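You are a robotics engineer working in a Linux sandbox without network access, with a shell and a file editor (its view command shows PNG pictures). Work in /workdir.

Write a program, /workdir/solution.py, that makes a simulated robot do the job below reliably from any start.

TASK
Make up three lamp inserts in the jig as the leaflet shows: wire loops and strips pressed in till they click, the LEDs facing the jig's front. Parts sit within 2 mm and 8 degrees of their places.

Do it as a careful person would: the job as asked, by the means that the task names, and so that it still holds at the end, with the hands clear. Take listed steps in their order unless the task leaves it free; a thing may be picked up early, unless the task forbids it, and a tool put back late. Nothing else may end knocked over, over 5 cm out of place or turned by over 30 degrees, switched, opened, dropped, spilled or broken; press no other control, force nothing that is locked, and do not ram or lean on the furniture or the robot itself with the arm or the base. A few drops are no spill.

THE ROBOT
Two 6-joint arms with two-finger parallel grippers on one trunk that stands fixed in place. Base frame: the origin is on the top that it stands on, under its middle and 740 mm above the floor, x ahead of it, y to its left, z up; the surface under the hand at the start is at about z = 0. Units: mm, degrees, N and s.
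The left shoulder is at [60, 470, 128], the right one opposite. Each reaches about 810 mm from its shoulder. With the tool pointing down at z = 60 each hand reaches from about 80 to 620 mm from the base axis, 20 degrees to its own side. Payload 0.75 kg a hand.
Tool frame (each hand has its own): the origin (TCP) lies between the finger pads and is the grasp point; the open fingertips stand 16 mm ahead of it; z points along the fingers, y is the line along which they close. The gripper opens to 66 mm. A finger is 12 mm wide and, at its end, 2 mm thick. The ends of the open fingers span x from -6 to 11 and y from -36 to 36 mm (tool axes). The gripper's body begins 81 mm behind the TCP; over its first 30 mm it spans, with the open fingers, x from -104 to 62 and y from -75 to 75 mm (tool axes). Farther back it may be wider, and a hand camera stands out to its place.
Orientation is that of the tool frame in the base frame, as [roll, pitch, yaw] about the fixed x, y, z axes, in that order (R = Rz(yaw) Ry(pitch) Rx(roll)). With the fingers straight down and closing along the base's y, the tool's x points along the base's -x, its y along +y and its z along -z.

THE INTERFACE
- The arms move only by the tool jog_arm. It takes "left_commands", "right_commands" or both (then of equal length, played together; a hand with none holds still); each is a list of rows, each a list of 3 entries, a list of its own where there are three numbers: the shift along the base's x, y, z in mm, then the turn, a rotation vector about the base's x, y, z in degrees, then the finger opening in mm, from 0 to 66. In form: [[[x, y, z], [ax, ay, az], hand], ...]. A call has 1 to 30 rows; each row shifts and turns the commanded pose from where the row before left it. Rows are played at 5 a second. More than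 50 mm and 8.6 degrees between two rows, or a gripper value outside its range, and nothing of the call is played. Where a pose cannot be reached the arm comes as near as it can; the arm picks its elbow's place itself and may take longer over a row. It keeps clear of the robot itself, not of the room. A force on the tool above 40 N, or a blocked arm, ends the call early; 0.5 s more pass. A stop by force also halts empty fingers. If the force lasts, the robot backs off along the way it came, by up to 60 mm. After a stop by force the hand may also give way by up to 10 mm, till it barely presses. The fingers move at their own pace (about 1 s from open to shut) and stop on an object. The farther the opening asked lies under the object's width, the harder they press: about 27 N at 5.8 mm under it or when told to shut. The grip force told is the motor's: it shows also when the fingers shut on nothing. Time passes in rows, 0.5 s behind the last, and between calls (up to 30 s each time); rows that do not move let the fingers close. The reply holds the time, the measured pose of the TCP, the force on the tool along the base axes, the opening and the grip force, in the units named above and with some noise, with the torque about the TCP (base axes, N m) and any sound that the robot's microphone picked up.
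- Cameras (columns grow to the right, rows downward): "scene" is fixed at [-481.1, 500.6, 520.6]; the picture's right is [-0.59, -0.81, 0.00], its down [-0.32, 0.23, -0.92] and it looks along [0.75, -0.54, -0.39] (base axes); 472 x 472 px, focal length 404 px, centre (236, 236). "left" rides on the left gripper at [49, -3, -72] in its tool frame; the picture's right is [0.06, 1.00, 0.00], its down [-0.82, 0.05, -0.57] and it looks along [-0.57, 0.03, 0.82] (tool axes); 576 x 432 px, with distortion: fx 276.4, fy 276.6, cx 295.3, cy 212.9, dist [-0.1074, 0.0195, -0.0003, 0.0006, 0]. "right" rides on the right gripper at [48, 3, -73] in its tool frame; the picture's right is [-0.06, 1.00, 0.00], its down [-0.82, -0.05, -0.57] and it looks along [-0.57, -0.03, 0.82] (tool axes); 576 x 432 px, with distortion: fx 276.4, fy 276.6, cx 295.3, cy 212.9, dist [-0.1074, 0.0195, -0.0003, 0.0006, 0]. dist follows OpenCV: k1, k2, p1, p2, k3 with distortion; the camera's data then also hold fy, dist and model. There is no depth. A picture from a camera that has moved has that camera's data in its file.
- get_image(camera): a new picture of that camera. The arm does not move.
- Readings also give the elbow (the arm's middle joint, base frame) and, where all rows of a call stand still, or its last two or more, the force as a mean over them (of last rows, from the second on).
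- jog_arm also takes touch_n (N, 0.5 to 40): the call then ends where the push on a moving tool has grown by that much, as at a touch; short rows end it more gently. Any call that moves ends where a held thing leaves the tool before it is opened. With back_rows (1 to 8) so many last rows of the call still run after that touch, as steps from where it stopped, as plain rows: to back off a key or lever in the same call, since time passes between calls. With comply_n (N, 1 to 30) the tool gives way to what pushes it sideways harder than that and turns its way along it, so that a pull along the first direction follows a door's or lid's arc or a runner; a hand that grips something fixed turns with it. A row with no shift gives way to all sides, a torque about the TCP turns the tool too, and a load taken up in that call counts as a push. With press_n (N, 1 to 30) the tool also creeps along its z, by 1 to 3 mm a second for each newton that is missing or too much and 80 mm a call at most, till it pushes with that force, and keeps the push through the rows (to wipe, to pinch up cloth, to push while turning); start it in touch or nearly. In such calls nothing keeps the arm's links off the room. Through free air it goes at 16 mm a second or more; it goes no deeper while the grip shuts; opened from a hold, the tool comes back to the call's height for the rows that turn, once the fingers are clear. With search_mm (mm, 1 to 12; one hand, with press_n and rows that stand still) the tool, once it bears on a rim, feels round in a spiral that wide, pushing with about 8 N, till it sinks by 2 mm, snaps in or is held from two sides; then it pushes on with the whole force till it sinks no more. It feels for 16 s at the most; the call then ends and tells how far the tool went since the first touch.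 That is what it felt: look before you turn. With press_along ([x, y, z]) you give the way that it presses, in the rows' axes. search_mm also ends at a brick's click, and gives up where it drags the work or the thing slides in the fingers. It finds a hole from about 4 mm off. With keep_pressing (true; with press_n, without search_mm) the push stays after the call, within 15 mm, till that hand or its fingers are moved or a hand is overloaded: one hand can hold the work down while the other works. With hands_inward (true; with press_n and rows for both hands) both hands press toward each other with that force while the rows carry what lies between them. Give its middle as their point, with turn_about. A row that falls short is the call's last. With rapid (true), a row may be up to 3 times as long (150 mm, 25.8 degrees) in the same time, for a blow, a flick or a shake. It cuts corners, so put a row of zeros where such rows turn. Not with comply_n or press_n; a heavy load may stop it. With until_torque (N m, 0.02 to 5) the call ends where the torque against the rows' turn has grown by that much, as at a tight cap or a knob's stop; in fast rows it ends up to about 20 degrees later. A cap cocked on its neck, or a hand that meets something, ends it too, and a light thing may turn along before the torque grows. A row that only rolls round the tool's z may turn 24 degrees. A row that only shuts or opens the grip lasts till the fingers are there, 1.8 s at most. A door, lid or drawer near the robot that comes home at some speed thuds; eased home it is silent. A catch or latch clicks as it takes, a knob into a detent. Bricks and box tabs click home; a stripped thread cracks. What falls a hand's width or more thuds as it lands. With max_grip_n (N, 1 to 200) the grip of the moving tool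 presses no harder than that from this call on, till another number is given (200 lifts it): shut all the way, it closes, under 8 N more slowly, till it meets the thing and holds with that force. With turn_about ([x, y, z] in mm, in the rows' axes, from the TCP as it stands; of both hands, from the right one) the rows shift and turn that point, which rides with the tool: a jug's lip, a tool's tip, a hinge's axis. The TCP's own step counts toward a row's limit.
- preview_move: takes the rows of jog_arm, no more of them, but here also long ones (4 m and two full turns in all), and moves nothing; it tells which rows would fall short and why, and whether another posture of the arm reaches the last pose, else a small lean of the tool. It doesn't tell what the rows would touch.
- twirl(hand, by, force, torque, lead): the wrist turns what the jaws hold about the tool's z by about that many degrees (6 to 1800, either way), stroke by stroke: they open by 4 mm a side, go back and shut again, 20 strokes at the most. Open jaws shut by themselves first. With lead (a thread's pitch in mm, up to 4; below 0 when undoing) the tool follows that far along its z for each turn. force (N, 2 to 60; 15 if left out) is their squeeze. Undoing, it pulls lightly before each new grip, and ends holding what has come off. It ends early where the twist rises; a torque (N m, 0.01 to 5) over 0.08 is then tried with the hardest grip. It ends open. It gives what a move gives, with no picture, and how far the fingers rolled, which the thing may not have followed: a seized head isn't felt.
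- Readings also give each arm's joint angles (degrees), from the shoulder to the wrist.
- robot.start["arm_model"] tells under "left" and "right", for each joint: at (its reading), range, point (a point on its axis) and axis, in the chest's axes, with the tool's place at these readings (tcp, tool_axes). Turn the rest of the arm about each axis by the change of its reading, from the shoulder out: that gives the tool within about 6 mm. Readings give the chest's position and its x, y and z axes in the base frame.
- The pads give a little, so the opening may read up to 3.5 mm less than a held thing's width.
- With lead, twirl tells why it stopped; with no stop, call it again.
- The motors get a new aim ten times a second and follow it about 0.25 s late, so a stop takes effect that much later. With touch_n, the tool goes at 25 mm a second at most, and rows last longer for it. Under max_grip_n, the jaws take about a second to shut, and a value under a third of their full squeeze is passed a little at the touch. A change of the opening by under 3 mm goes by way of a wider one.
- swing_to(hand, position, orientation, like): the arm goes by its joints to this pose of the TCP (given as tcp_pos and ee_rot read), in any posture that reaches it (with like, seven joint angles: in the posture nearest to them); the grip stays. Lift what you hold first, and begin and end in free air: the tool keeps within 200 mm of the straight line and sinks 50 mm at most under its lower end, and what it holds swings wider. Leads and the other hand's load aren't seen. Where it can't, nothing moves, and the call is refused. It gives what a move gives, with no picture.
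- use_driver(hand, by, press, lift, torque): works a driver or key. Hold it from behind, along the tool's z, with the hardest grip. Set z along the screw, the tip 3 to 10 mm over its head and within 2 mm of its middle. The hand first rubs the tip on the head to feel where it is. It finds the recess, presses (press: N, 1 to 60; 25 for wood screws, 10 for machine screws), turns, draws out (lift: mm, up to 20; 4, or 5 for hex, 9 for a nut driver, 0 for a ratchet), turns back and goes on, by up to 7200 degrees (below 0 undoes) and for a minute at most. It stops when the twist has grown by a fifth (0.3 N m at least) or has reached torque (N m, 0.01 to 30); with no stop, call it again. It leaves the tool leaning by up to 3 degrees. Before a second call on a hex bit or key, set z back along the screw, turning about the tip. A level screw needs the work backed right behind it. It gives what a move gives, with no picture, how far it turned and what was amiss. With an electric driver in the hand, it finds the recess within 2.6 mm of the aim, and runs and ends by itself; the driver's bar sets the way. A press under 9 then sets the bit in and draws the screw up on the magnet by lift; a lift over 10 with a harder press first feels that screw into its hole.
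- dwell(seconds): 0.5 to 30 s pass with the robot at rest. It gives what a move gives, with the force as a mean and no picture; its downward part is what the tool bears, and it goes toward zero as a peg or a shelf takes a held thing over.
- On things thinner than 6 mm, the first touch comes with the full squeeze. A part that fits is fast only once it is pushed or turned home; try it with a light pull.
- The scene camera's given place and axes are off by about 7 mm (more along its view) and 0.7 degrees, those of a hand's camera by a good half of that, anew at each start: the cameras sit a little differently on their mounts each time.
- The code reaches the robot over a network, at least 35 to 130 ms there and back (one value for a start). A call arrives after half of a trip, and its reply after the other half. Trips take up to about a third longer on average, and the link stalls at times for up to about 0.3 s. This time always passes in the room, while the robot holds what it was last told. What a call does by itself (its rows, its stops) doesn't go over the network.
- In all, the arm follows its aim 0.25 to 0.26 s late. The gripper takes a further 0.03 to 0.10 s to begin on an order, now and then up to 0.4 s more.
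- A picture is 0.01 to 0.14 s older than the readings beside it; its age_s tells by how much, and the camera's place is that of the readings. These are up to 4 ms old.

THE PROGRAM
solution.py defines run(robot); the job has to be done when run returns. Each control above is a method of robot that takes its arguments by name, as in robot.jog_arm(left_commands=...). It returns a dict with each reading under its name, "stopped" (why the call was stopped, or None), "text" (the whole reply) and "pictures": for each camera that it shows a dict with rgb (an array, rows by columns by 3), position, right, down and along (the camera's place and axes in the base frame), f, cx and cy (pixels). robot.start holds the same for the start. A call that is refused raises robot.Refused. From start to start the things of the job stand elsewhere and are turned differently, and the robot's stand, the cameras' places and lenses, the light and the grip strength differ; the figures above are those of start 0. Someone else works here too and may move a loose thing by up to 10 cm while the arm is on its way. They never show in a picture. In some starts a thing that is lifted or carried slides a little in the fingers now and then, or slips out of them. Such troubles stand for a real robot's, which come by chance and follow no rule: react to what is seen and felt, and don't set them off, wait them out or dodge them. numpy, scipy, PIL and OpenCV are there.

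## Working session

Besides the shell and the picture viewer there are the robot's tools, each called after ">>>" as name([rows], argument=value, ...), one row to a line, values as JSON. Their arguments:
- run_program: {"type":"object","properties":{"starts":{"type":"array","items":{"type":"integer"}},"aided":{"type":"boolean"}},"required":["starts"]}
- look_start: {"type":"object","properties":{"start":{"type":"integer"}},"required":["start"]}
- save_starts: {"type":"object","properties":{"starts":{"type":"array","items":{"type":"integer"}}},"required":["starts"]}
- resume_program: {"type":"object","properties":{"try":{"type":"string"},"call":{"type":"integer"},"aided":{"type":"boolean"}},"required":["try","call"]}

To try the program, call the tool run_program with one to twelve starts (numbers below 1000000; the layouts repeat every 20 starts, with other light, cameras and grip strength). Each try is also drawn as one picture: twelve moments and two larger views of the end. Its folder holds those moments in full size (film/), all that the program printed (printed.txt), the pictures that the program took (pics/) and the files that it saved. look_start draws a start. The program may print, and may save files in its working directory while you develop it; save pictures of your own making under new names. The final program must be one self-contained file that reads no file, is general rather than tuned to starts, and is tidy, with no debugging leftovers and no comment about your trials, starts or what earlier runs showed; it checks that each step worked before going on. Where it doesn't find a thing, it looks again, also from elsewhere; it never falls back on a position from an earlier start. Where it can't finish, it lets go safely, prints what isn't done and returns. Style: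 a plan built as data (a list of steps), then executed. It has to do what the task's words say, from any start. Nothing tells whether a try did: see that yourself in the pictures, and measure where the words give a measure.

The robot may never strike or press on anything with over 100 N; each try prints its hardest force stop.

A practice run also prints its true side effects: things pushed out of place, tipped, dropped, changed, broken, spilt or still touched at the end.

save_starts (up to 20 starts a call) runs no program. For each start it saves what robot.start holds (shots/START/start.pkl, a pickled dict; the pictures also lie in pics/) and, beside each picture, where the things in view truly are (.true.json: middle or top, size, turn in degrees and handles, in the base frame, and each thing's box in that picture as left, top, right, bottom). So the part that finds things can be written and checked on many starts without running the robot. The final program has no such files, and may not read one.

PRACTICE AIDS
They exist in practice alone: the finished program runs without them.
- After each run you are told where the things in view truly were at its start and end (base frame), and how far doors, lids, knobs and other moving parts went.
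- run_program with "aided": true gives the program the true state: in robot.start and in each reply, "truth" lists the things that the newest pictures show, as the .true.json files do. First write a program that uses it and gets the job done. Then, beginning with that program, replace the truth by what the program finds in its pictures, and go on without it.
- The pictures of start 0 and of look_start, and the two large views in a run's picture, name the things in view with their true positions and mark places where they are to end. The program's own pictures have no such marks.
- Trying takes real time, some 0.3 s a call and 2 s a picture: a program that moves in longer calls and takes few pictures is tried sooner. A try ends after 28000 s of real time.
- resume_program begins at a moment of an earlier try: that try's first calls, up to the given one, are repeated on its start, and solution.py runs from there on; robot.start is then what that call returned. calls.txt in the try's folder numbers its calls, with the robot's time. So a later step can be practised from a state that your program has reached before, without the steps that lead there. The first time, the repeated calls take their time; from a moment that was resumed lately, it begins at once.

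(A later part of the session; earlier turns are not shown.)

```bash
cd /workdir; cat src/k_work*
```

```text
# ---------------------------------------------------------------- taking a part and putting it in

GRASPING, HOVERING = np.array([(0.8, 0.8, 1.0, 1.5, 1.5, 1.2), (0.6, 0.6, 1.4, 1.5, 1.5, 1.2)])
SEARCH = [(0, 0), (0, 0), (0, 0), (0, 0.9), (0.9, 0), (0, -0.9), (-0.9, 0)]


def glance(bench, arm, part, grasp, cues):
    """Looks at a strip's face, since the grasp shows only its edge."""
    tools = [part.at @ flat(0, 0, 0, yaw) @ backed(grasp.coming, STANDOFF + 10) for yaw in (40, -40, 28, -28)]
    tools.sort(key=lambda tool: tool[:3, 2] @ part.at[:3, 0] > 0)
    gaps = bench.room(arm).clearance(inverse(arm.side, np.array(tools)))
    if gaps.max() > 8 and bench.reach(arm, tools[np.argmax(gaps > 8)]):
        bench.look(arm, *cues)


def sight(bench, arm, part, cues):
    """Measures a part that is about to be taken. One that has left the table's spot is given up for lost."""
    if not bench.look(arm, *cues)[-1]:
        if part.parent is None:
            bench.forget(part)
        raise Trouble(f"the {part.kind.name} isn't seen where it was")


def grip(bench, way):
    """Shuts a hand on a part."""
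    arm, part, grasp = way.arm, way.part, way.grasp
    if np.isinf(way.cost):
        raise Cramped(f"no hand can take the {part.kind.name} there")
    arm.opening, arm.grasp = grasp.opening, grasp
    part.misses += (grasp,)
    cues = [part.parent, part] if isinstance(part.parent, Thing) else [part]
    if part is not bench.held(bench.other(arm)):
        bench.make_room(arm, backed(part.at @ grasp.coming, STANDOFF), part.at @ grasp.coming)
    if part.kind is STRIP:
        glance(bench, arm, part, grasp, cues)
    bench.travel(arm, backed(part.at @ grasp.coming, STANDOFF))
    for distance in (16, 0):
        sight(bench, arm, part, cues)
        arm.settle(backed(part.at @ grasp.coming, distance), TIP, GRASPING * (2.5 if distance else 1), 6)
    before = inv(arm.at) @ part.at
    arm.set_opening(0)
    DEBUG(1, "shut", arm.width, arm.reply[arm.side + "_finger_force"], twist_of(before @ grasp.coming))
    if not grasp.holds(arm.width):
        bench.belief.loosen(part.index, SEATED * 2)
        arm.set_opening(grasp.opening)
        raise Trouble(f"the fingers didn't get hold of the {part.kind.name}")
    part.misses = part.misses[:-1]
    off = twist_of(pose(-TIP) @ before @ grasp.coming @ pose(TIP)) * (1, 0, 1, 0, 1, 0)
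    arm.pinch.put(pose(TIP), PINCHED, arm)
    askew = np.r_[np.zeros(5), grasp.skew / 2]
    part.put(nudge(off) @ pose(-TIP) @ inv(grasp.tool) @ nudge(-askew), 0.7 * askew, arm.pinch)


def pick_up(bench, way):
    grip(bench, way)
    way.arm.glide(pose(Z * HANDLING[way.part.kind].lift) @ way.arm.at, 0.2)


def regrasp(bench, arm):
    """Passes a strip that isn't held well from hand to hand until it is. Gives the arm that holds the part then."""
    part = bench.held(arm)
    pinch = inv(part.at) @ arm.pinch.at
    if part.kind is not STRIP or arm.side == "left" and pinch[2, 3] < 90 and 0 < -pinch[2, 2] < 0.7 < pinch[1, 2]:
        return arm
    way = choose_meeting(bench, arm)
    DEBUG(1, "meeting", way.cost, way.arm.side, way.goal[:3, 3], yaw_of(way.goal), pinch[:3, 2:].T.ravel())
    bench.travel(arm, way.goal @ inv(part.at) @ arm.at)
    grip(bench, way)
    arm.set_opening(arm.grasp.opening)
    arm.glide(backed(arm.at, STANDOFF), 0.2)
    return way.arm if way.arm.side == "left" else regrasp(bench, way.arm)


class Insertion:
    """Brings the part that an arm holds into a seat of a holder."""

    def __init__(self, bench, arm, holder, seat, handling=None):
        self.bench, self.arm, self.part, self.holder, self.seat = bench, arm, bench.held(arm), holder, seat
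        self.handling, self.watcher, self.earlier = handling or HANDLING[self.part.kind], None, len(bench.sounds)
        self.part_seen = False

    @property
    def point(self):
        return (inv(self.arm.at) @ self.part.at)[:3, 3]

    @property
    def clicked(self):
        """A click that follows a pop may be another part's, so it counts only with this part at its seat."""
        sounds = self.bench.sounds[self.earlier:]
        return sum(sounds) > 0 or sounds[-1:] == [1] and abs(self.left()[2]) < 3.5

    def seated(self, height=0.0, aside=(0, 0)):
        """The tool's pose with the part that far from its seat."""
        return self.holder.at @ pose((*aside, height)) @ self.seat @ inv(self.part.at) @ self.arm.at

    def over(self, height, aside=(0, 0)):
        """The tool's pose, that high over the mouth, from which the shoulder alone lowers the part into it."""
        entered = inverse(self.arm.side, self.seated(self.handling.mouth - 1, aside))
        return forward(self.arm.side, entered + self.arm.shoulder_turn(entered, self.point, height + 1))

    def outlook(self):
        """The tool's pose for a first look at the holder: off to the side, where the hand and its load don't hide it."""
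        tool, target = self.over(18), self.holder.at[:3, 3] + 8 * Z
        camera, sight = (tool @ self.arm.camera.local)[:3, 3], tool[:3, :3] @ turn(Y * -4) @ Z
        shift = target - camera - sight * (target[2] - camera[2]) / sight[2]
        tools = np.array([pose(shift * min(1, most / norm(shift))) @ tool for most in (0, 25, 40, 60)])
        roomy = self.bench.room(self.arm, []).clearance(inverse(self.arm.side, tools)) > 10
        return tools[np.flatnonzero(roomy).max(initial=0)]

    def left(self):
        return self.arm.error(self.seated(), self.point)

    def look(self, slid, *landmarks):
        """Measures the part and its holder. Tells whether both were seen, and the part's place over the seat is well known."""
        bench = self.bench
        if not self.arm.grasp.holds(self.arm.width):
            raise Trouble(f"the {self.part.kind.name} has slipped")
        bench.belief.loosen(self.arm.pinch.index, SLID * slid)
        self.part_seen, *_, holder_seen = bench.look(self.arm, self.part, *landmarks, self.holder)
        if self.watcher:
            holder_seen |= bench.look(self.watcher, *landmarks, self.holder)[-1]
            self.part_seen |= (bench.match_thing if self.part_seen else bench.measure)(bench.photo, self.part)
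        doubt = np.sqrt(np.diag(bench.belief.expect(self.holder, self.part)[1]))
        DEBUG(1, "doubt", self.part_seen, holder_seen, doubt, "pinch", bench.belief.mean[self.arm.pinch.index])
        return self.part_seen and holder_seen and doubt[:2].max() < 1.3

    def post_watcher(self, bearing):
        """Brings the other hand's camera to where it sees the part and its seat."""
        other, place = self.bench.other(self.arm), self.holder.at @ self.seat @ pose(Z * (self.handling.mouth + 8))
        other.opening = WIDE
        postures = [self.arm.joints, *inverse(self.arm.side, np.array([self.outlook(), self.over(14), self.seated()]))]
        tool = self.bench.vantage(other, place, 30, bearing, (130, 160, 195, 235, 280), postures)
        if tool is not None and self.bench.reach(other, tool):
            self.watcher = other

    def approach(self, bearing):
        """Brings the part over its holder, watched by the other hand from that bearing, if any."""
        bench = self.bench
        if bearing is not None:
            self.post_watcher(bearing)
        if not self.watcher:
            bench.make_room(self.arm, self.outlook(), self.seated())
        bench.travel(self.arm, self.outlook())
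        bench.belief.loosen(self.holder.index, SEATED * 0.5 * self.handling.clicks)
        if not self.look(1, *bench.all(JIG)):
            bench.distrust(2)
            self.look(1, *bench.all(JIG))
        if self.part.kind is STRIP and not self.part_seen:
            raise Trouble("the strip isn't seen where it was taken")
        self.arm.glide(self.over(12), 0.3)

    def hover(self, aside):
        """Brings the part just over the mouth, until a look calls for little change. Tells whether it is sure to be there."""
        self.arm.settle(self.over(3.5, aside), self.point, HOVERING * 2, 4)
        for _ in range(3):
            sure = self.look(0.4)
            off = self.arm.error(self.over(3, aside), self.point)
            self.arm.settle(self.over(3, aside), self.point, HOVERING)
            if norm(off[:2]) < 2.2 and norm(off[3:]) < 4:
                return sure
        return False

    def lower(self):
        """Lowers the part to where it is in the funnel or through it."""
        arm, handling = self.arm, self.handling
        for _ in range(4):
            steps = arm.shoulder_turn(arm.joints, self.point, self.left()[2] + handling.throat - 2)
            arm.advance(steps, False)
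            if -self.left()[2] < handling.mouth + 1.2:
                return
            DEBUG(1, "lower", self.left())
            arm.note_droop(np.sign(steps), 0.4)

    def ease(self):
        self.arm.push(np.zeros(6), -Z * 2, self.point)
        DEBUG(1, "eased", self.left(), self.clicked, self.arm.reply[self.arm.side + "_ft_force"])

    def press(self, extra=0):
        """Pushes the part down, harder while it sticks, till it sits firmly; then eases off. Tells whether it is home."""
        arm, handling, force, before, clicked = self.arm, self.handling, 0, np.inf, False
        for _ in range(24):
            left = self.left()
            height = -left[2]
            DEBUG(1, "press", force, left, self.clicked, arm.reply[arm.side + "_ft_force"])
            stuck, before = before - height < 0.6, height
            if force and stuck and (clicked if handling.clicks else height < 1.5):
                self.ease()
                if self.clicked or not handling.clicks:
                    return True
            clicked = self.clicked
            force = max(force, 3) if clicked else force + 3 * stuck
            limit = 6 if height > handling.throat - 0.5 else handling.push + extra
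            if force > limit or height < -4 or norm(left[:2]) > 4 or norm(left[3:]) > 8:
                break
            sinking = 1 if stuck or clicked else np.clip(height + 0.5, 1, 3)
            aside = left[:2] * max(0, 1 - 0.8 / (norm(left[:2]) + 1e-9))
            arm.push(arm.steps_for(np.r_[0.7 * aside, -sinking, 0.7 * left[3:]], self.point, HOVERING), -Z * force, self.point)
        self.ease()
        return self.clicked

    def drive(self):
        """Presses again and again while the part is seen to be in its holder, which would come along if it were lifted.

        Tells whether it is in the holder.
        """
        for extra in (0, 3, 6):
            if self.press(extra * self.handling.clicks):
                break
            self.bench.belief.loosen(self.arm.depends[:6], ASTRAY / 2)
            self.look(1)
            left = self.left()
            if -left[2] > self.handling.throat - 0.5 or norm(left[:2]) > 2.5 or norm(left[3:]) > 10:
                return False
        return True

    def release(self):
        """Opens the fingers, and shuts them again if the part pops out. Tells whether it has stayed in."""
        was_clicked = self.clicked
        self.arm.set_opening(self.arm.grasp.width + 7)
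        if self.clicked or not was_clicked:
            return True
        self.arm.set_opening(0)
        self.look(3)
        return False

    def finish(self):
        """Presses the part home and lets go of it. Tells whether it has stayed in its holder."""
        for _ in range(3):
            if not self.drive():
                break
            if self.release():
                self.leave()
                return True
        return False

    def leave(self):
        self.part.put(self.seat, SEATED, self.holder)
        self.arm.glide(backed(self.arm.at, STANDOFF), 0.2)

    def run(self):
        """Tries until the part is in its holder, each time a little differently."""
        bearings = {0: None, 2: 55, 5: 10} if self.part.kind is CAP else {0: 25, 2: 45, 4: 10, 6: 35}
        for attempt, aside in enumerate(SEARCH):
            if attempt in bearings and not self.clicked:
                self.approach(bearings[attempt])
            ready = self.clicked or self.hover(aside) or attempt > 2
            if ready and not self.clicked:
                self.lower()
            if ready and self.finish():
                return
            self.lift()
        raise Trouble(f"the {self.part.kind.name} doesn't go in")

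    def lift(self):
        if not self.clicked:
            self.arm.glide(pose(Z * (self.left()[2] + self.handling.mouth + 10)) @ self.arm.at, 0.2)

    def check(self):
        """Looks whether the cap sits right, and counts whether the parts in it are all clicked in.

        If a click is missing after a pop, the other parts are in doubt until they have been pressed again.
        """
        bench, part = self.bench, self.part
        cap, clicked = part if part.kind is CAP else self.holder, self.clicked
        bench.belief.loosen(cap.index, SEATED * self.handling.clicks)
        cap.home = sits_right(bench, cap, filter(None, (self.arm, self.watcher)))
        DEBUG(1, "seated", clicked, cap.home, twist_of(cap.local))
        if self.handling.clicks:
            mates, popped = bench.inside(cap), -1 in bench.sounds[self.earlier:]
            elsewhere = [each for each in bench.all(LOOP, STRIP) if each.home and each not in mates]
            complete = sum(bench.sounds) >= len(mates + elsewhere)
            for each in mates:
                each.home = complete or (clicked or each.was_home if each is part else each.home and not popped)
                each.was_home |= each.home
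        for each in (cap, part):
            if not each.home:
                raise Trouble(f"the {each.kind.name} doesn't sit right")


def sits_right(bench, cap, arms):
    """Looks whether a cap sits in its ring; from elsewhere too, if the cameras of these arms don't show it."""
    seen = any([bench.look(arm, cap.parent, cap)[-1] for arm in arms])
    for arm, bearing in itertools.product(bench.arms.values(), (30, 100)):
        tool = None if seen else bench.vantage(arm, cap.at, 55, bearing, (160, 195, 235))
        if tool is not None and bench.reach(arm, tool):
            seen = bench.look(arm, *bench.all(JIG), cap.parent, cap)[-1]
    off = twist_of(cap.local)
    return seen and norm(off[:3]) < 2.2 and norm(off[3:]) < 6


def set_down(bench, arm, spot):
    """Leaves the held part on the table in a pose, and looks where it has come to stand."""
    part = bench.held(arm)
    place = Frame(bench.belief, pose(spot[:3, 3]), np.zeros(6))
    insertion = Insertion(bench, arm, place, inv(place.at) @ spot, HANDLING[CAP])
    bench.travel(arm, insertion.seated(35))
    bench.look(arm, part)
    arm.settle(insertion.seated(7), insertion.point, HOVERING * 3, 4)
    insertion.press()
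    spot = flat(*part.at[:2, 3], 0, yaw_of(part.at))
    insertion.release()
    insertion.leave()
    part.put(spot, np.array(STANDING) * (0.1, 0.1, 1, 1, 1, 0.5))
    sight(bench, arm, part, [part])


def put_back(bench, arm):
    """Frees a hand: a part from a rack goes back into it, and a cap, or a part that won't, onto a free spot."""
    part = bench.held(arm)
    part.misses += (arm.grasp,)
    if part.kind in STOWING:
        with contextlib.suppress(Trouble):
            rack, handling = STOWING[part.kind]
            return Insertion(bench, regrasp(bench, arm), bench.all(rack)[0], part.slot, handling).run()
    for arm in [arm for arm in bench.loaded() if bench.held(arm) is part]:
        set_down(bench, arm, choose_spot(bench, arm))


def find_again(bench):
    """Looks for the caps that aren't known, first round the place where one was last seen."""
    place = bench.lost[-1] if bench.lost else bench.all(JIG)[0].at[:3, 3] * [1, 1, 0]
    for photo in bench.outlooks(place):
        bench.find_caps([photo], fallen=True)
        if len(bench.all(CAP)) == 3:
            return


def next_caps(bench):
    """The caps from which to choose. One that has fallen onto the jig comes first, and an overturned one is set upright."""
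    if len(bench.all(CAP)) < 3:
        find_again(bench)
    jig = inv(bench.all(JIG)[0].at)
    caps = [cap for cap in bench.loose(CAP) if (np.abs((jig @ cap.at)[:2, 3]) < (62, 150)).all()] or bench.loose(CAP)
    if caps and all(cap.at[2, 2] < 0.5 for cap in caps):
        way = choose(bench, caps[:1], [caps[0].at], handling=BY_RIM)
        DEBUG(1, "turning over", way.cost, way.arm.side, caps[0].at[:3, 2], way.grasp.tool[:3, 2], (caps[0].at @ way.grasp.tool)[:3, 2])
        pick_up(bench, way)
        put_back(bench, way.arm)
    return caps


def regain(bench, arm):
    """Lifts a held strip, which may have slid far through the fingers, and has the other hand's camera find it again."""
    strip, other = bench.held(arm), bench.other(arm)
    arm.glide(pose(Z * 60) @ arm.at, 0.2)
    pinched = pose(Z * (inv(strip.at) @ arm.pinch.at)[2, 3])
    for bearing in (25, 55, 150):
        tool = bench.vantage(other, strip.at @ pinched @ pose(-Z * 60), 15, bearing, (240, 290, 350, 420))
        if tool is not None and bench.reach(other, tool):
            bench.look(other, *bench.all(JIG))
            score, at = trace(bench.photo, strip.at @ pinched @ about(0, np.arange(-70, 70, 0.8)), 24, 300)[0]
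            local = inv(arm.pinch.at) @ at
            DEBUG(1, "regain", arm.width, score, twist_of(inv(strip.at) @ at))
            if score > 0.3:
                strip.put(local, (0.5, 3, 5, 1, 0.5, 0.5), arm.pinch)
                if bench.measure(bench.photo, strip):
                    return


def recover(bench):
    """After a trouble, takes stock of what the hands hold and draws them back from what they may touch."""
    bench.distrust(1.5)
    for arm in bench.arms.values():
        with contextlib.suppress(Trouble):
            arm.steady()
        part = bench.held(arm)
        if part and part.kind is STRIP and not arm.grasp.empty(arm.width):
            with contextlib.suppress(Trouble):
                regain(bench, arm)
        if part and not arm.grasp.holds(arm.width):
            bench.forget(part)
            part = None
        if bench.room(arm).clearance(arm.joints)[0] < 8:
            with contextlib.suppress(Trouble):
                arm.glide(pose(Z * 25) @ arm.at if part else backed(arm.at, STANDOFF), 0.2)


def free_hands(bench, kinds):
    for arm in bench.loaded():
        try:
            if bench.held(arm).kind in kinds:
                put_back(bench, arm)
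        except Trouble as trouble:
            print(f"putting back: {trouble}")
            DEBUG(1, "TROUBLE", trouble)
            recover(bench)


# ---------------------------------------------------------------- the plan

class Survey:
    name, tries = "find the jig, the racks and the leaflet", 2

    def ready(self, bench):
        return True

    def done(self, bench):
        return bench.surveyed

    def do(self, bench):
        bench.survey()


class Fit:
    """A part goes into a ring, if it is a cap, or else into a seat of the cap in that ring."""
    tries = 8

    def __init__(self, name, kind, ring, seat):
        self.name, self.kind, self.ring, self.seat = f"{name} in the {('right', 'middle', 'left')[ring]} ring", kind, ring, seat

    def holder(self, bench):
        ring = bench.all(RING)[self.ring]
        return ring if self.kind is CAP else next((cap for cap in bench.all(CAP) if cap.parent is ring and cap.home), None)

    def occupant(self, bench):
        return next((part for part in bench.inside(self.holder(bench)) if np.allclose(part.nominal, self.seat)), None)

    def ready(self, bench):
        return bench.surveyed and self.holder(bench) is not None

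    def done(self, bench):
        return self.ready(bench) and getattr(self.occupant(bench), "home", False)

    def fetch(self, bench):
        """Picks up a part for this step, by a grasp that can also put it in. Gives the arm that holds it."""
        goal, occupant = self.holder(bench).at @ self.seat, self.occupant(bench)
        parts = [occupant] if occupant else next_caps(bench) if self.kind is CAP else bench.loose(self.kind)
        if not parts:
            raise Trouble(f"no {self.kind.name} is found")
        way = choose(bench, parts, [goal])
        if self.kind is CAP and way.cost > 12 and (stopover := choose_stopover(bench, parts, goal)).cost + 5 < way.cost:
            DEBUG(1, "stopover", stopover.cost, stopover.arm.side, stopover.part.at[:3, 3], stopover.goal[:3, 3], twist_of(stopover.grasp.coming))
            pick_up(bench, stopover)
            set_down(bench, stopover.arm, stopover.goal)
            way = choose(bench, [stopover.part], [goal])
        DEBUG(1, "chosen", self.kind.name, way.cost, way.arm.side, way.part.at[:3, 3], way.grasp.width, way.grasp.cost)
        pick_up(bench, way)
        return way.arm

    def do(self, bench):
        holder, occupant = self.holder(bench), self.occupant(bench)
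        free_hands(bench, [kind for kind in HANDLING if occupant or kind is not self.kind])
        if occupant and HANDLING[self.kind].clicks:
            way = choose(bench, [occupant], [holder.at @ self.seat])
            grip(bench, way)
            insertion = Insertion(bench, way.arm, holder, self.seat)
            if not insertion.finish():
                insertion.lift()
                insertion.run()
        else:
            holding = [arm for arm in bench.loaded() if bench.held(arm).kind is self.kind]
            insertion = Insertion(bench, regrasp(bench, holding[0] if holding else self.fetch(bench)), holder, self.seat)
            insertion.run()
        insertion.check()


PLAN = ([Survey()]
        + [Fit("cap", CAP, ring, np.eye(4)) for ring in (0, 2, 1)]
        + [Fit(name, LOOP, ring, pose((x, 0, 3.8))) for ring in (2, 1, 0)
           for name, x in (("back loop", -POST_X), ("front loop", POST_X))]
        + [Fit("strip", STRIP, ring, pose((0, 0, 12.7))) for ring in (0, 1, 2)])


def execute(bench, plan):
    """Always works on the first step that isn't done, so a step that has come undone is done again.

    A cap or strip that is still in the hand after every second trouble is put back, to be taken afresh.
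    """
    tries = {step: step.tries for step in plan}
    while step := next((step for step in plan if tries[step] and step.ready(bench) and not step.done(bench)), None):
        DEBUG(1, "==", plan.index(step), step.name, bench)
        tries[step] -= 1
        try:
            step.do(bench)
            bench.daring = 0
        except Trouble as trouble:
            print(f"{step.name}: {trouble}")
            DEBUG(1, "TROUBLE", trouble)
            bench.daring = min(bench.daring + 3 * isinstance(trouble, Cramped), 6)
            recover(bench)
            if tries[step] % 2 == 0:
                free_hands(bench, (CAP, STRIP))
    free_hands(bench, HANDLING)


def run(robot):
    bench = Bench(robot)
    execute(bench, PLAN)
    for arm in bench.arms.values():
        with contextlib.suppress(Trouble):
            bench.park(arm)
    undone = [step.name for step in PLAN if not step.done(bench)]
    print("Not done: " + "; ".join(undone) if undone else "All three inserts are made up.")
```

```bash
cd /workdir; cat src/h_things.py src/j_grasps.py
```

```text
# ---------------------------------------------------------------- the things of the job, and how to find them

CELL = 4.0
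GRID = np.stack(np.meshgrid(np.arange(-160, 860, CELL), np.arange(-640, 880, CELL), [0.0], indexing="ij"), -1)[:, :, 0]
STANDING, LYING = (25, 25, 0.2, 0.1, 0.1, 6), (25, 25, 25, 10, 10, 10)


class Kind:
    """A shape, the boxes to keep clear of, and pairs of points at which a feature is high and low.

    A picture tells its distance to within the share `ranging`, and its lean toward the camera to within `leaning` degrees.
    A match counts if it explains the share `least` of the edges.
    """

    def __init__(self, name, shape, boxes, feature=None, probes=(), height=0.0, ranging=0.002, leaning=0.0, least=0.3):
        self.name, self.shape, self.boxes = name, shape, np.reshape(boxes, (-1, 4, 4))
        self.feature, self.probes, self.height = feature, np.array(probes, float), height
        self.ranging, self.leaning, self.least = ranging, leaning, least


def rim_probes(high, low, z, count):
    return np.stack([circle(high, z, count)[1:], circle(low, z, count)[1:]], 1)


def around_seats(seats, probes):
    return np.concatenate([apply(seat, probes) for seat in seats])


def leaflet_probes():
    def on_face(up, y):
        return 0.454 * up, y, 0.891 * up

    foot = [(on_face(9, y), (-8, y, 0)) for y in np.linspace(-195, 195, 9)]
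    sides = [(on_face(up, 203 * sign), on_face(up, 218 * sign)) for up in (9, 45, 90, 160, 230, 288) for sign in (1, -1)]
    return foot + sides + [(on_face(288, y), on_face(306, y)) for y in np.linspace(-195, 195, 5)]


RING = Kind("ring", ring_shape(), [])
JIG = Kind("jig", plate_shape(), [box(-52, 44, -140, 140, -12, 7)], "blue",
           around_seats(RINGS, np.concatenate([rim_probes(24.5, 14, 5, 6), rim_probes(24.5, 35, 5, 7)])), BOARD_TOP)
LOOP_RACK = Kind("loop rack", rack_shape((52, 74.7), (3.42, 10.63), (1.1, 8.4), 5.28, LOOP_HOLDERS),
                 [box(-52, 52, -75, 75, -12, 6)], "blue",
                 around_seats(LOOP_HOLDERS, [((0, y / 8, 5), (x, y, 5)) for x, y in ((22, 0), (-22, 0), (0, 26), (0, -26))]),
                 BOARD_TOP)
STRIP_RACK = Kind("strip rack", rack_shape((24, 85), (4.75, 9.85), (1.6, 6.45), 29.7, STRIP_HOLDERS),
                  [box(-24, 24, -85, 85, -12, 0), box(-5, 5, -68, 68, 0, 30)], "blue",
                  around_seats(STRIP_HOLDERS, [((0, 0, 14), (x, y, 14)) for x, y in ((24, 0), (-24, 0), (0, 29), (0, -29))]),
                  BOARD_TOP, 0.03)
LEAFLET = Kind("leaflet", leaflet_shape(),
               [*placed(pose(rotation=turn(Y * -63)), box(-5, 302, -218, 218, -70, 6)), box(50, 200, -218, 218, 0, 60)],
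               "pale", leaflet_probes())
CAP = Kind("cap", cap_shape(), [box(-21, 25, -19, 19, 0, 4), box(-15, 15, -13, 13, 0, 13), box(-4, 4, -8, 8, 0, 21.5)], "pale",
           np.concatenate([rim_probes(17, 30, 4, 12), rim_probes(8, 34, 4, 5)]))
LOOP = Kind("loop", loop_shape(), [box(-2, 2, -8, 8, 0, 25)])
STRIP = Kind("strip", strip_shape(), [box(-3, 3, -6, 6, 0, 90), box(-7, 7, -11, 11, 90, 292)],
             ranging=0.02, leaning=4.0, least=0.2)


class Thing(Frame):
    """`slot` is a part's place in its rack, `home` tells that it is fitted and checked, `misses` lists grasps that failed.

    `sureness` is the evidence that a cap's tab is on the side where it is taken to be.
    """
    home, was_home, misses, sureness = False, False, (), 0.02

    def __init__(self, kind, belief, local, sigmas, parent=None):
        super().__init__(belief, local, sigmas, parent)
        self.kind, self.slot = kind, local

    def stands_in(self, *kinds):
        return isinstance(self.parent, Thing) and self.parent.kind in kinds


def layer(photo, feature, height, farthest=750.0):
    """A feature of a photo as it shows on the grid at one height; NaN where it doesn't."""
    points = apply(inv(photo.at), GRID + Z * height)
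    pixels = photo.pixels(points).astype(np.float32)
    pixels[(points[..., 2] < 30) | (np.linalg.norm(points, axis=-1) > farthest)] = -9
    return cv2.remap(photo.features[feature], pixels, None, cv2.INTER_NEAREST, borderValue=np.nan)


def votes(photo, kind, yaws):
    """For each yaw and each place on the grid, the mean contrast between a kind's probes."""
    layers = {z: layer(photo, kind.feature, z + kind.height) for z in np.unique(kind.probes[..., 2])}
    margin = int(np.linalg.norm(kind.probes[..., :2], axis=-1).max() / CELL) + 2
    layers = {z: np.pad(values, margin, constant_values=np.nan) for z, values in layers.items()}
    result = np.zeros((len(yaws), *GRID.shape[:2]), np.float32)
    for total, yaw in zip(result, yaws):
        corners = np.rint(apply(flat(0, 0, 0, yaw), kind.probes)[..., :2] / CELL).astype(int) + margin
        for pair, heights in zip(corners, kind.probes[..., 2]):
            high, low = (layers[z][x:x + GRID.shape[0], y:y + GRID.shape[1]] for (x, y), z in zip(pair, heights))
            total += cv2.patchNaNs(high - low, 0)
    return result / len(kind.probes)


def peaks(scores, yaws, height, count):
    """The best scores and their poses, no two close together."""
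    best, found = scores.max(0), []
    for _ in range(count):
        x, y = np.unravel_index(best.argmax(), best.shape)
        found.append((float(best[x, y]), flat(*GRID[x, y, :2], height, yaws[scores[:, x, y].argmax()])))
        best[max(x - 7, 0):x + 8, max(y - 7, 0):y + 9] = 0
    return found


def trace(photo, planes, across, along):
    """Looks for a band of one colour and of a strip's size, in the y-z plane of each of these poses and along its z.

    Gives for each the best score and the pose of the band's lower end, best first.
    """
    grid = np.stack(np.meshgrid([0], np.arange(-across, across, 1.25), np.arange(-along, along, 3), indexing="ij"), -1)[0]
    image, length, found = np.where(photo.usable[..., None], photo.image, 1e3), int(STRIP_LENGTH / 3), [(-1.0, planes[0])]

    def best(values):
        sums = np.cumsum(values, -1)
        scores = (sums[..., length:] - sums[..., :-length]) / length
        return float(scores.max()), *np.unravel_index(scores.argmax(), scores.shape)

    for at in planes:
        pixels = photo.pixels(apply(inv(photo.at) @ at, grid)).astype(np.float32)
        colours = cv2.remap(image, pixels, None, cv2.INTER_LINEAR, borderValue=(1e3,) * 3)
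        inner, outer = cv2.blur(colours, (1, 5))[6:-6], cv2.blur(colours, (3, 1))
        ridge = np.minimum(*(np.linalg.norm(inner - side, axis=-1) for side in (outer[12:], outer[:-12])))
        ridge, shown = np.minimum(ridge / 0.05, 2), cv2.dilate(outer[..., 0], np.ones((13, 1), np.uint8))[6:-6] < 2
        _, row, first = best((ridge - 1) * shown)
        band = inner[row, first:first + length][shown[row, first:first + length]]
        if len(band):
            alike = np.linalg.norm(inner[row] - np.median(band, 0), axis=-1) < 0.12
            score, first = best((ridge[row] * alike - 1) * shown[row])
            found.append((score, at @ pose(grid[row + 6, first] + 1.5 * Z)))
    return sorted(found, key=lambda each: -each[0])


def covered(boxes, margin):
    """The places on the grid that lie under any of these boxes, if it comes near the table."""
    result = np.zeros(GRID.shape[:2], bool)
    for each in boxes:
        result |= (np.abs((GRID + 5 * Z - each[:3, 3]) @ each[:3, :3]) < each[3, :3] + margin).all(-1)
    return result


def extent(photo, shape, at):
    """How large a shape shows in a photo, in pixels, and the share of it that can be used."""
    points = apply(at, shape.corners[::3])
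    pixels = np.rint(photo.pixels(points)).astype(int)
    inside = (points[:, 2] > 20) & (pixels >= 0).all(1) & (pixels < photo.size).all(1)
    if not inside.any():
        return 0.0, 0.0
    span = np.ptp(np.clip(pixels[points[:, 2] > 20], 0, photo.size), axis=0)
    return float(np.sqrt(span.prod())), photo.usable[pixels[inside, 1], pixels[inside, 0]].sum() / len(points)


def variants(photo, shape, guess, doubt, step):
    """Poses, `step` pixels apart, along the way in which a doubt changes a shape's look the most, shifts aside."""
    corners, axes = shape.corners[::3], np.linalg.cholesky(doubt + 1e-6 * np.eye(6))
    flows = np.array([photo.pixels(apply(guess @ nudge(0.1 * axis), corners)) for axis in axes.T])
    flows = (flows - photo.pixels(apply(guess, corners))) * 10 / np.sqrt(len(corners))
    ways, sizes, _ = np.linalg.svd((flows - flows.mean(1, keepdims=True)).reshape(6, -1), full_matrices=False)
    count = min(int(3.5 * sizes[0] / step), 6)
    return [guess @ nudge(axes @ ways[:, 0] * n * step / sizes[0]) for n in range(-count, count + 1)]


def locate(photo, shape, guess, doubt, around=(), showing=0.2):
    """Matches a shape, if that share of it shows in a photo, first sliding and turning it about if the guess is too vague."""
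    size, share = extent(photo, shape, guess)
    if share < showing:
        return Match(guess)
    fine, starts = max(1.0, size / 120), [guess]
    reach = 3 * np.sqrt(np.trace(doubt[:3, :3]) / 2) * photo.f / max(guess[2, 3], 50)
    turned = variants(photo, shape, guess, doubt, 2 * fine)
    if reach > 2.5 * fine or len(turned) > 1:
        slid = [slide(photo, shape, each, min(reach + 2, 70), fine * (1.6 if size > 60 else 1), around) for each in turned]
        starts.append(max(slid, key=lambda each: each[1])[0])
    shrinks = (2 * fine, fine) if size > 50 else (fine,)
    return max((match(photo, shape, guess, 6 * doubt + spread(*[0.4] * 6), shrinks, around, start) for start in starts),
               key=lambda found: found.score + found.gain)


def noise_of(found, kind):
    """The covariance of a match, with what the model's flaws add."""
    far, axes = norm(found.at[:3, 3]), found.at[:3, :3]
    sight = axes.T @ found.at[:3, 3] / far
    flaws = spread(*[0.08 + 0.0007 * far] * 3, *[0.15 + 25 / np.sqrt(found.area + 1)] * 3)
    flaws[:3, :3] += np.outer(sight, sight) * (far * (kind.ranging + 0.25 / np.sqrt(found.area + 1))) ** 2
    flaws[3:, 3:] += np.outer(np.cross(sight, Z), np.cross(sight, Z)) * kind.leaning ** 2
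    return np.linalg.inv(found.information + np.eye(6) * 1e-4) + flaws


# ---------------------------------------------------------------- choosing a hand and a grasp

STANDOFF = 35.0


class Grasp:
    """A pose of the tool in a part's frame, with the middle of the fingers' ends at `tip`.

    The tool leans about the line along which it closes; a positive lean puts its camera beneath.
    With a skew it comes at the part that much askew, and the fingers may turn the part as they shut.
    """

    def __init__(self, yaw, lean, tip, width, cost, skew=0):
        self.tool = pose(tip, turn(Z * yaw) @ turn(Y * -lean) @ DOWN) @ pose(-TIP)
        self.coming = flat(0, 0, 0, skew) @ self.tool
        self.width, self.opening, self.skew, self.cost = width, width + 14 + 2 * (skew != 0), skew, cost + (skew / 5) ** 2

    def empty(self, width):
        return width <= max(self.width - 3.5, 0.14 * self.width)

    def holds(self, width):
        return not self.empty(width) and width < self.width + 1.5 + 0.25 * abs(self.skew)


class Handling:
    """How a part is held and put in.

    It meets its holder's funnel `mouth` mm above its seat and is through it at `throat`. It takes up to `push` N.
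    """

    def __init__(self, grasps, lift=30, mouth=6.5, throat=4.0, push=6, clicks=False):
        self.grasps, self.costs = grasps, np.array([grasp.cost for grasp in grasps])
        self.lift, self.mouth, self.throat, self.push, self.clicks = lift, mouth, throat, push, clicks


def dip(lean):
    return 5 * abs(np.sin(np.radians(lean)))


def face_grasps(yaws, heights):
    return [Grasp(yaw, lean, turn(Z * yaw) @ (2.5, 0, height), 1.8, ((lean - 60) / 15) ** 2 + ((height - 50) / 20) ** 2)
            for yaw in yaws for lean in range(60, 77, 4) for height in heights]


SKEWS = (0, 12, -12, 20, -20)
# across the cap's tower, along it, and along its block: yaws, the lowest height of the fingers, width, cost and skews
CAP_HOLDS = [((90, 270), 14.2, 6.36, 0.2, SKEWS), ((0, 180), 14.2, 15.18, 2.0, SKEWS), ((0, 180), 6.0, 25.5, 0.0, (0,))]
HANDLING = {
    CAP: Handling([Grasp(yaw, lean, Z * (low + dip(lean)), width, ((lean - 5) / 25) ** 2 + cost, skew)
                   for yaws, low, width, cost, skews in CAP_HOLDS for yaw in yaws for skew in skews
                   for lean in (*range(-50, 51, 10), 55, 60, 68)]),
    LOOP: Handling([Grasp(yaw, lean, Z * 17.4, 1.9, ((lean - 15) / 20) ** 2)
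                    for yaw in (90, 270) for lean in range(-30, 51, 5)], 30, 5.9, 4.1, 12, True),
    STRIP: Handling(face_grasps((90, 270), range(48, 80, 5)), 40, 8.5, 6.5, 12, True)}
# how each hand takes a strip from the other: the right one only holds it, for the left one to take it and put it in
PASSING = {"left": Handling(face_grasps([90], (63, 68, 73)), 0), "right": Handling(face_grasps([270], (33, 38)), 0)}
# an overturned cap is held across its disc, from the side
BY_RIM = Handling([Grasp(yaw, lean, Z * 1.9 + turn(Z * yaw) @ turn(Y * -lean) @ Z * -4.5, 42.0,
                         (abs(lean) - 60) / 8 + (lean < 0))
                   for side in (0, 180) for yaw in range(side - 60, side + 61, 10)
                   for lean in (*range(60, 141, 10), *range(-140, -59, 10))])
STOWING = {LOOP: (LOOP_RACK, Handling([], 30, 5.3, 4.3)), STRIP: (STRIP_RACK, Handling([], 40, 29.7, 27.0))}


def backed(tool, distance):
    return tool @ pose(-Z * distance)


def effort(bench, arm, handling, at, part=None):
    """How awkward each grasp is for an arm, to take a part or to leave one at a pose; infinite where it won't do."""
    tools = at @ np.array([grasp.coming if part else grasp.tool for grasp in handling.grasps])
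    joints = inverse(arm.side, np.array([tools, pose(Z * handling.lift) @ tools, backed(tools, STANDOFF)]))
    margin = np.where(np.ptp(joints, axis=0).max(1) < 50, in_range(joints).min(0), -1)
    for inset in bench.inside(part):
        margin[[inset.kind is STRIP or grasp.width < 20 for grasp in handling.grasps]] = -1
    near = [thing for thing in bench.things if thing.kind is not LEAFLET and norm((thing.at - at)[:2, 3]) < 30]
    obstacles = np.concatenate([bench.obstacles([part, *near, *map(bench.held, bench.arms.values())]), [TABLE]])
    openings, gap = np.array([grasp.opening for grasp in handling.grasps]), np.full(len(tools), -1.0)
    for opening in np.unique(openings[margin > 0]):
        these = (margin > 0) & (openings == opening)
        gap[these] = Room(arm.side, obstacles, hand_boxes(opening)).clearance(joints[:, these]).reshape(3, -1).min(0)
    cost = (np.square(np.maximum(0, 14 - margin) / 7) + np.square(np.maximum(0, 16 - gap) / 5)
            + np.square(np.maximum(0, 62 - joints[0, :, 2]) / 12))
    return np.where(gap > 2, cost, np.inf)


class Way:
    """An arm and a grasp that take a part to a pose."""

    def __init__(self, cost, arm, part, grasp, goal):
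        self.cost, self.arm, self.part, self.grasp, self.goal = cost, arm, part, grasp, goal


def likeness(grasps, others):
    """For each grasp, how many of the others come from much the same direction."""
    turns = np.array([grasp.coming[:3, :3] for grasp in grasps])
    return sum(np.exp(10 * ((turns * other.coming[:3, :3]).sum((1, 2)) - 3)) for other in others)


def choose(bench, parts, goals, extras=None, handling=None):
    """The least awkward way to take one of these parts to one of these poses, each of which may have an extra cost."""
    handling, ways = handling or HANDLING[parts[0].kind], []
    grasps, extras = handling.grasps, np.zeros(len(goals)) if extras is None else extras
    for arm in bench.arms.values():
        leaving = [effort(bench, arm, handling, goal) + extra for goal, extra in zip(goals, extras)]
        for part in parts:
            taking = effort(bench, arm, handling, part.at, part) + handling.costs + 4 * likeness(grasps, part.misses)
            ways += [Way(cost.min(), arm, part, grasps[cost.argmin()], goal) for cost, goal in zip(taking + leaving, goals)]
    return min(ways, key=lambda way: way.cost)


def free_spots(bench):
    """Places on the table near the jig with room for a cap and a hand."""
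    jig, taken = bench.all(JIG)[0].at[:3, 3], covered(bench.obstacles(), 55)
    places = GRID[::12, ::12][~taken[::12, ::12]]
    return sorted(places, key=lambda place: norm(place - jig - (-110, 150, 0)))[:8]


def choose_stopover(bench, caps, goal):
    """The least awkward way to take a cap to a free spot, from which a new grasp takes it on to a pose."""
    spots = [flat(*place, yaw) for place in free_spots(bench) for yaw in range(0, 360, 45)]
    leaving = {arm: effort(bench, arm, HANDLING[CAP], goal) + HANDLING[CAP].costs for arm in bench.arms.values()}
    onward = [min((effort(bench, arm, HANDLING[CAP], spot) + cost).min() for arm, cost in leaving.items()) for spot in spots]
    return choose(bench, caps, spots, onward)


def choose_meeting(bench, giver):
    """The least awkward way for the other hand to take over a strip, and the pose in which it is held out for that."""
    strip, taker = bench.held(giver), bench.other(giver)
    handling, ways = PASSING[taker.side], [Way(np.inf, taker, strip, None, strip.at)]
    places = np.array([flat(*place) for place in itertools.product((150, 200, 250), (-70, 0, 70), (70, 150), range(0, 360, 15))])
    postures = inverse(giver.side, places @ inv(strip.at) @ giver.at)
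    ease = np.minimum(bench.room(giver, []).clearance(postures), 2 * in_range(postures))
    for place, posture, each in zip(places[ease > 16], postures[ease > 16], ease[ease > 16]):
        tools = np.array([backed(place @ grasp.tool, STANDOFF) for grasp in handling.grasps])
        roomy = bench.room(taker, posture).clearance(inverse(taker.side, tools)) > 12
        if roomy.any():
            cost = effort(bench, taker, handling, place, strip) + handling.costs + np.where(roomy, (30 - each) / 5, np.inf)
            cost += norm(posture - giver.joints) / 200
            ways.append(Way(cost.min(), taker, strip, handling.grasps[cost.argmin()], place))
    return min(ways, key=lambda way: way.cost)


def choose_spot(bench, arm):
    """A pose on a free spot in which an arm can leave what it holds.

    If the grasp doesn't let a cap stand, it is tipped so little that it settles on its base; or else it is left on its tower,
    with its top toward the arm, which suits the next grasp.
    """
    part = bench.held(arm)
    tool = inv(part.at) @ arm.at
    tilts = [turn(tool[:3, 1] * tip) for tip in (*range(-60, 61, 10), 135, -135)]
    spots = np.array([flat(*place, yaw) @ pose(-Z * (part.kind.shape.corners @ tilt[2]).min(), tilt)
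                      for place in free_spots(bench) for yaw in range(0, 360, 30) for tilt in tilts])
    postures = inverse(arm.side, np.array([spots, pose(Z * 35) @ spots]) @ tool)
    room = Room(arm.side, [*bench.obstacles([part]), TABLE], hand_boxes(arm.grasp.opening))
    gap = room.clearance(postures).reshape(2, -1).min(0)
    ease = np.minimum(gap, 12) / 2 + np.minimum(in_range(postures).min(0), 12) / 4
    outward = (spots[:, :2, 2] * (spots[:, :2, 3] - SHOULDER[arm.side][:2])).sum(1) / 100
    cost = np.where(spots[:, 2, 2] > 0, 10 * (1 - spots[:, 2, 2]), 12 + outward) - ease
    DEBUG(1, "spot", spots[np.where(gap > 2, cost, 99 - gap).argmin()][2, 2], gap[np.where(gap > 2, cost, 99 - gap).argmin()])
    return spots[np.where(gap > 2, cost, 99 - gap).argmin()]
```

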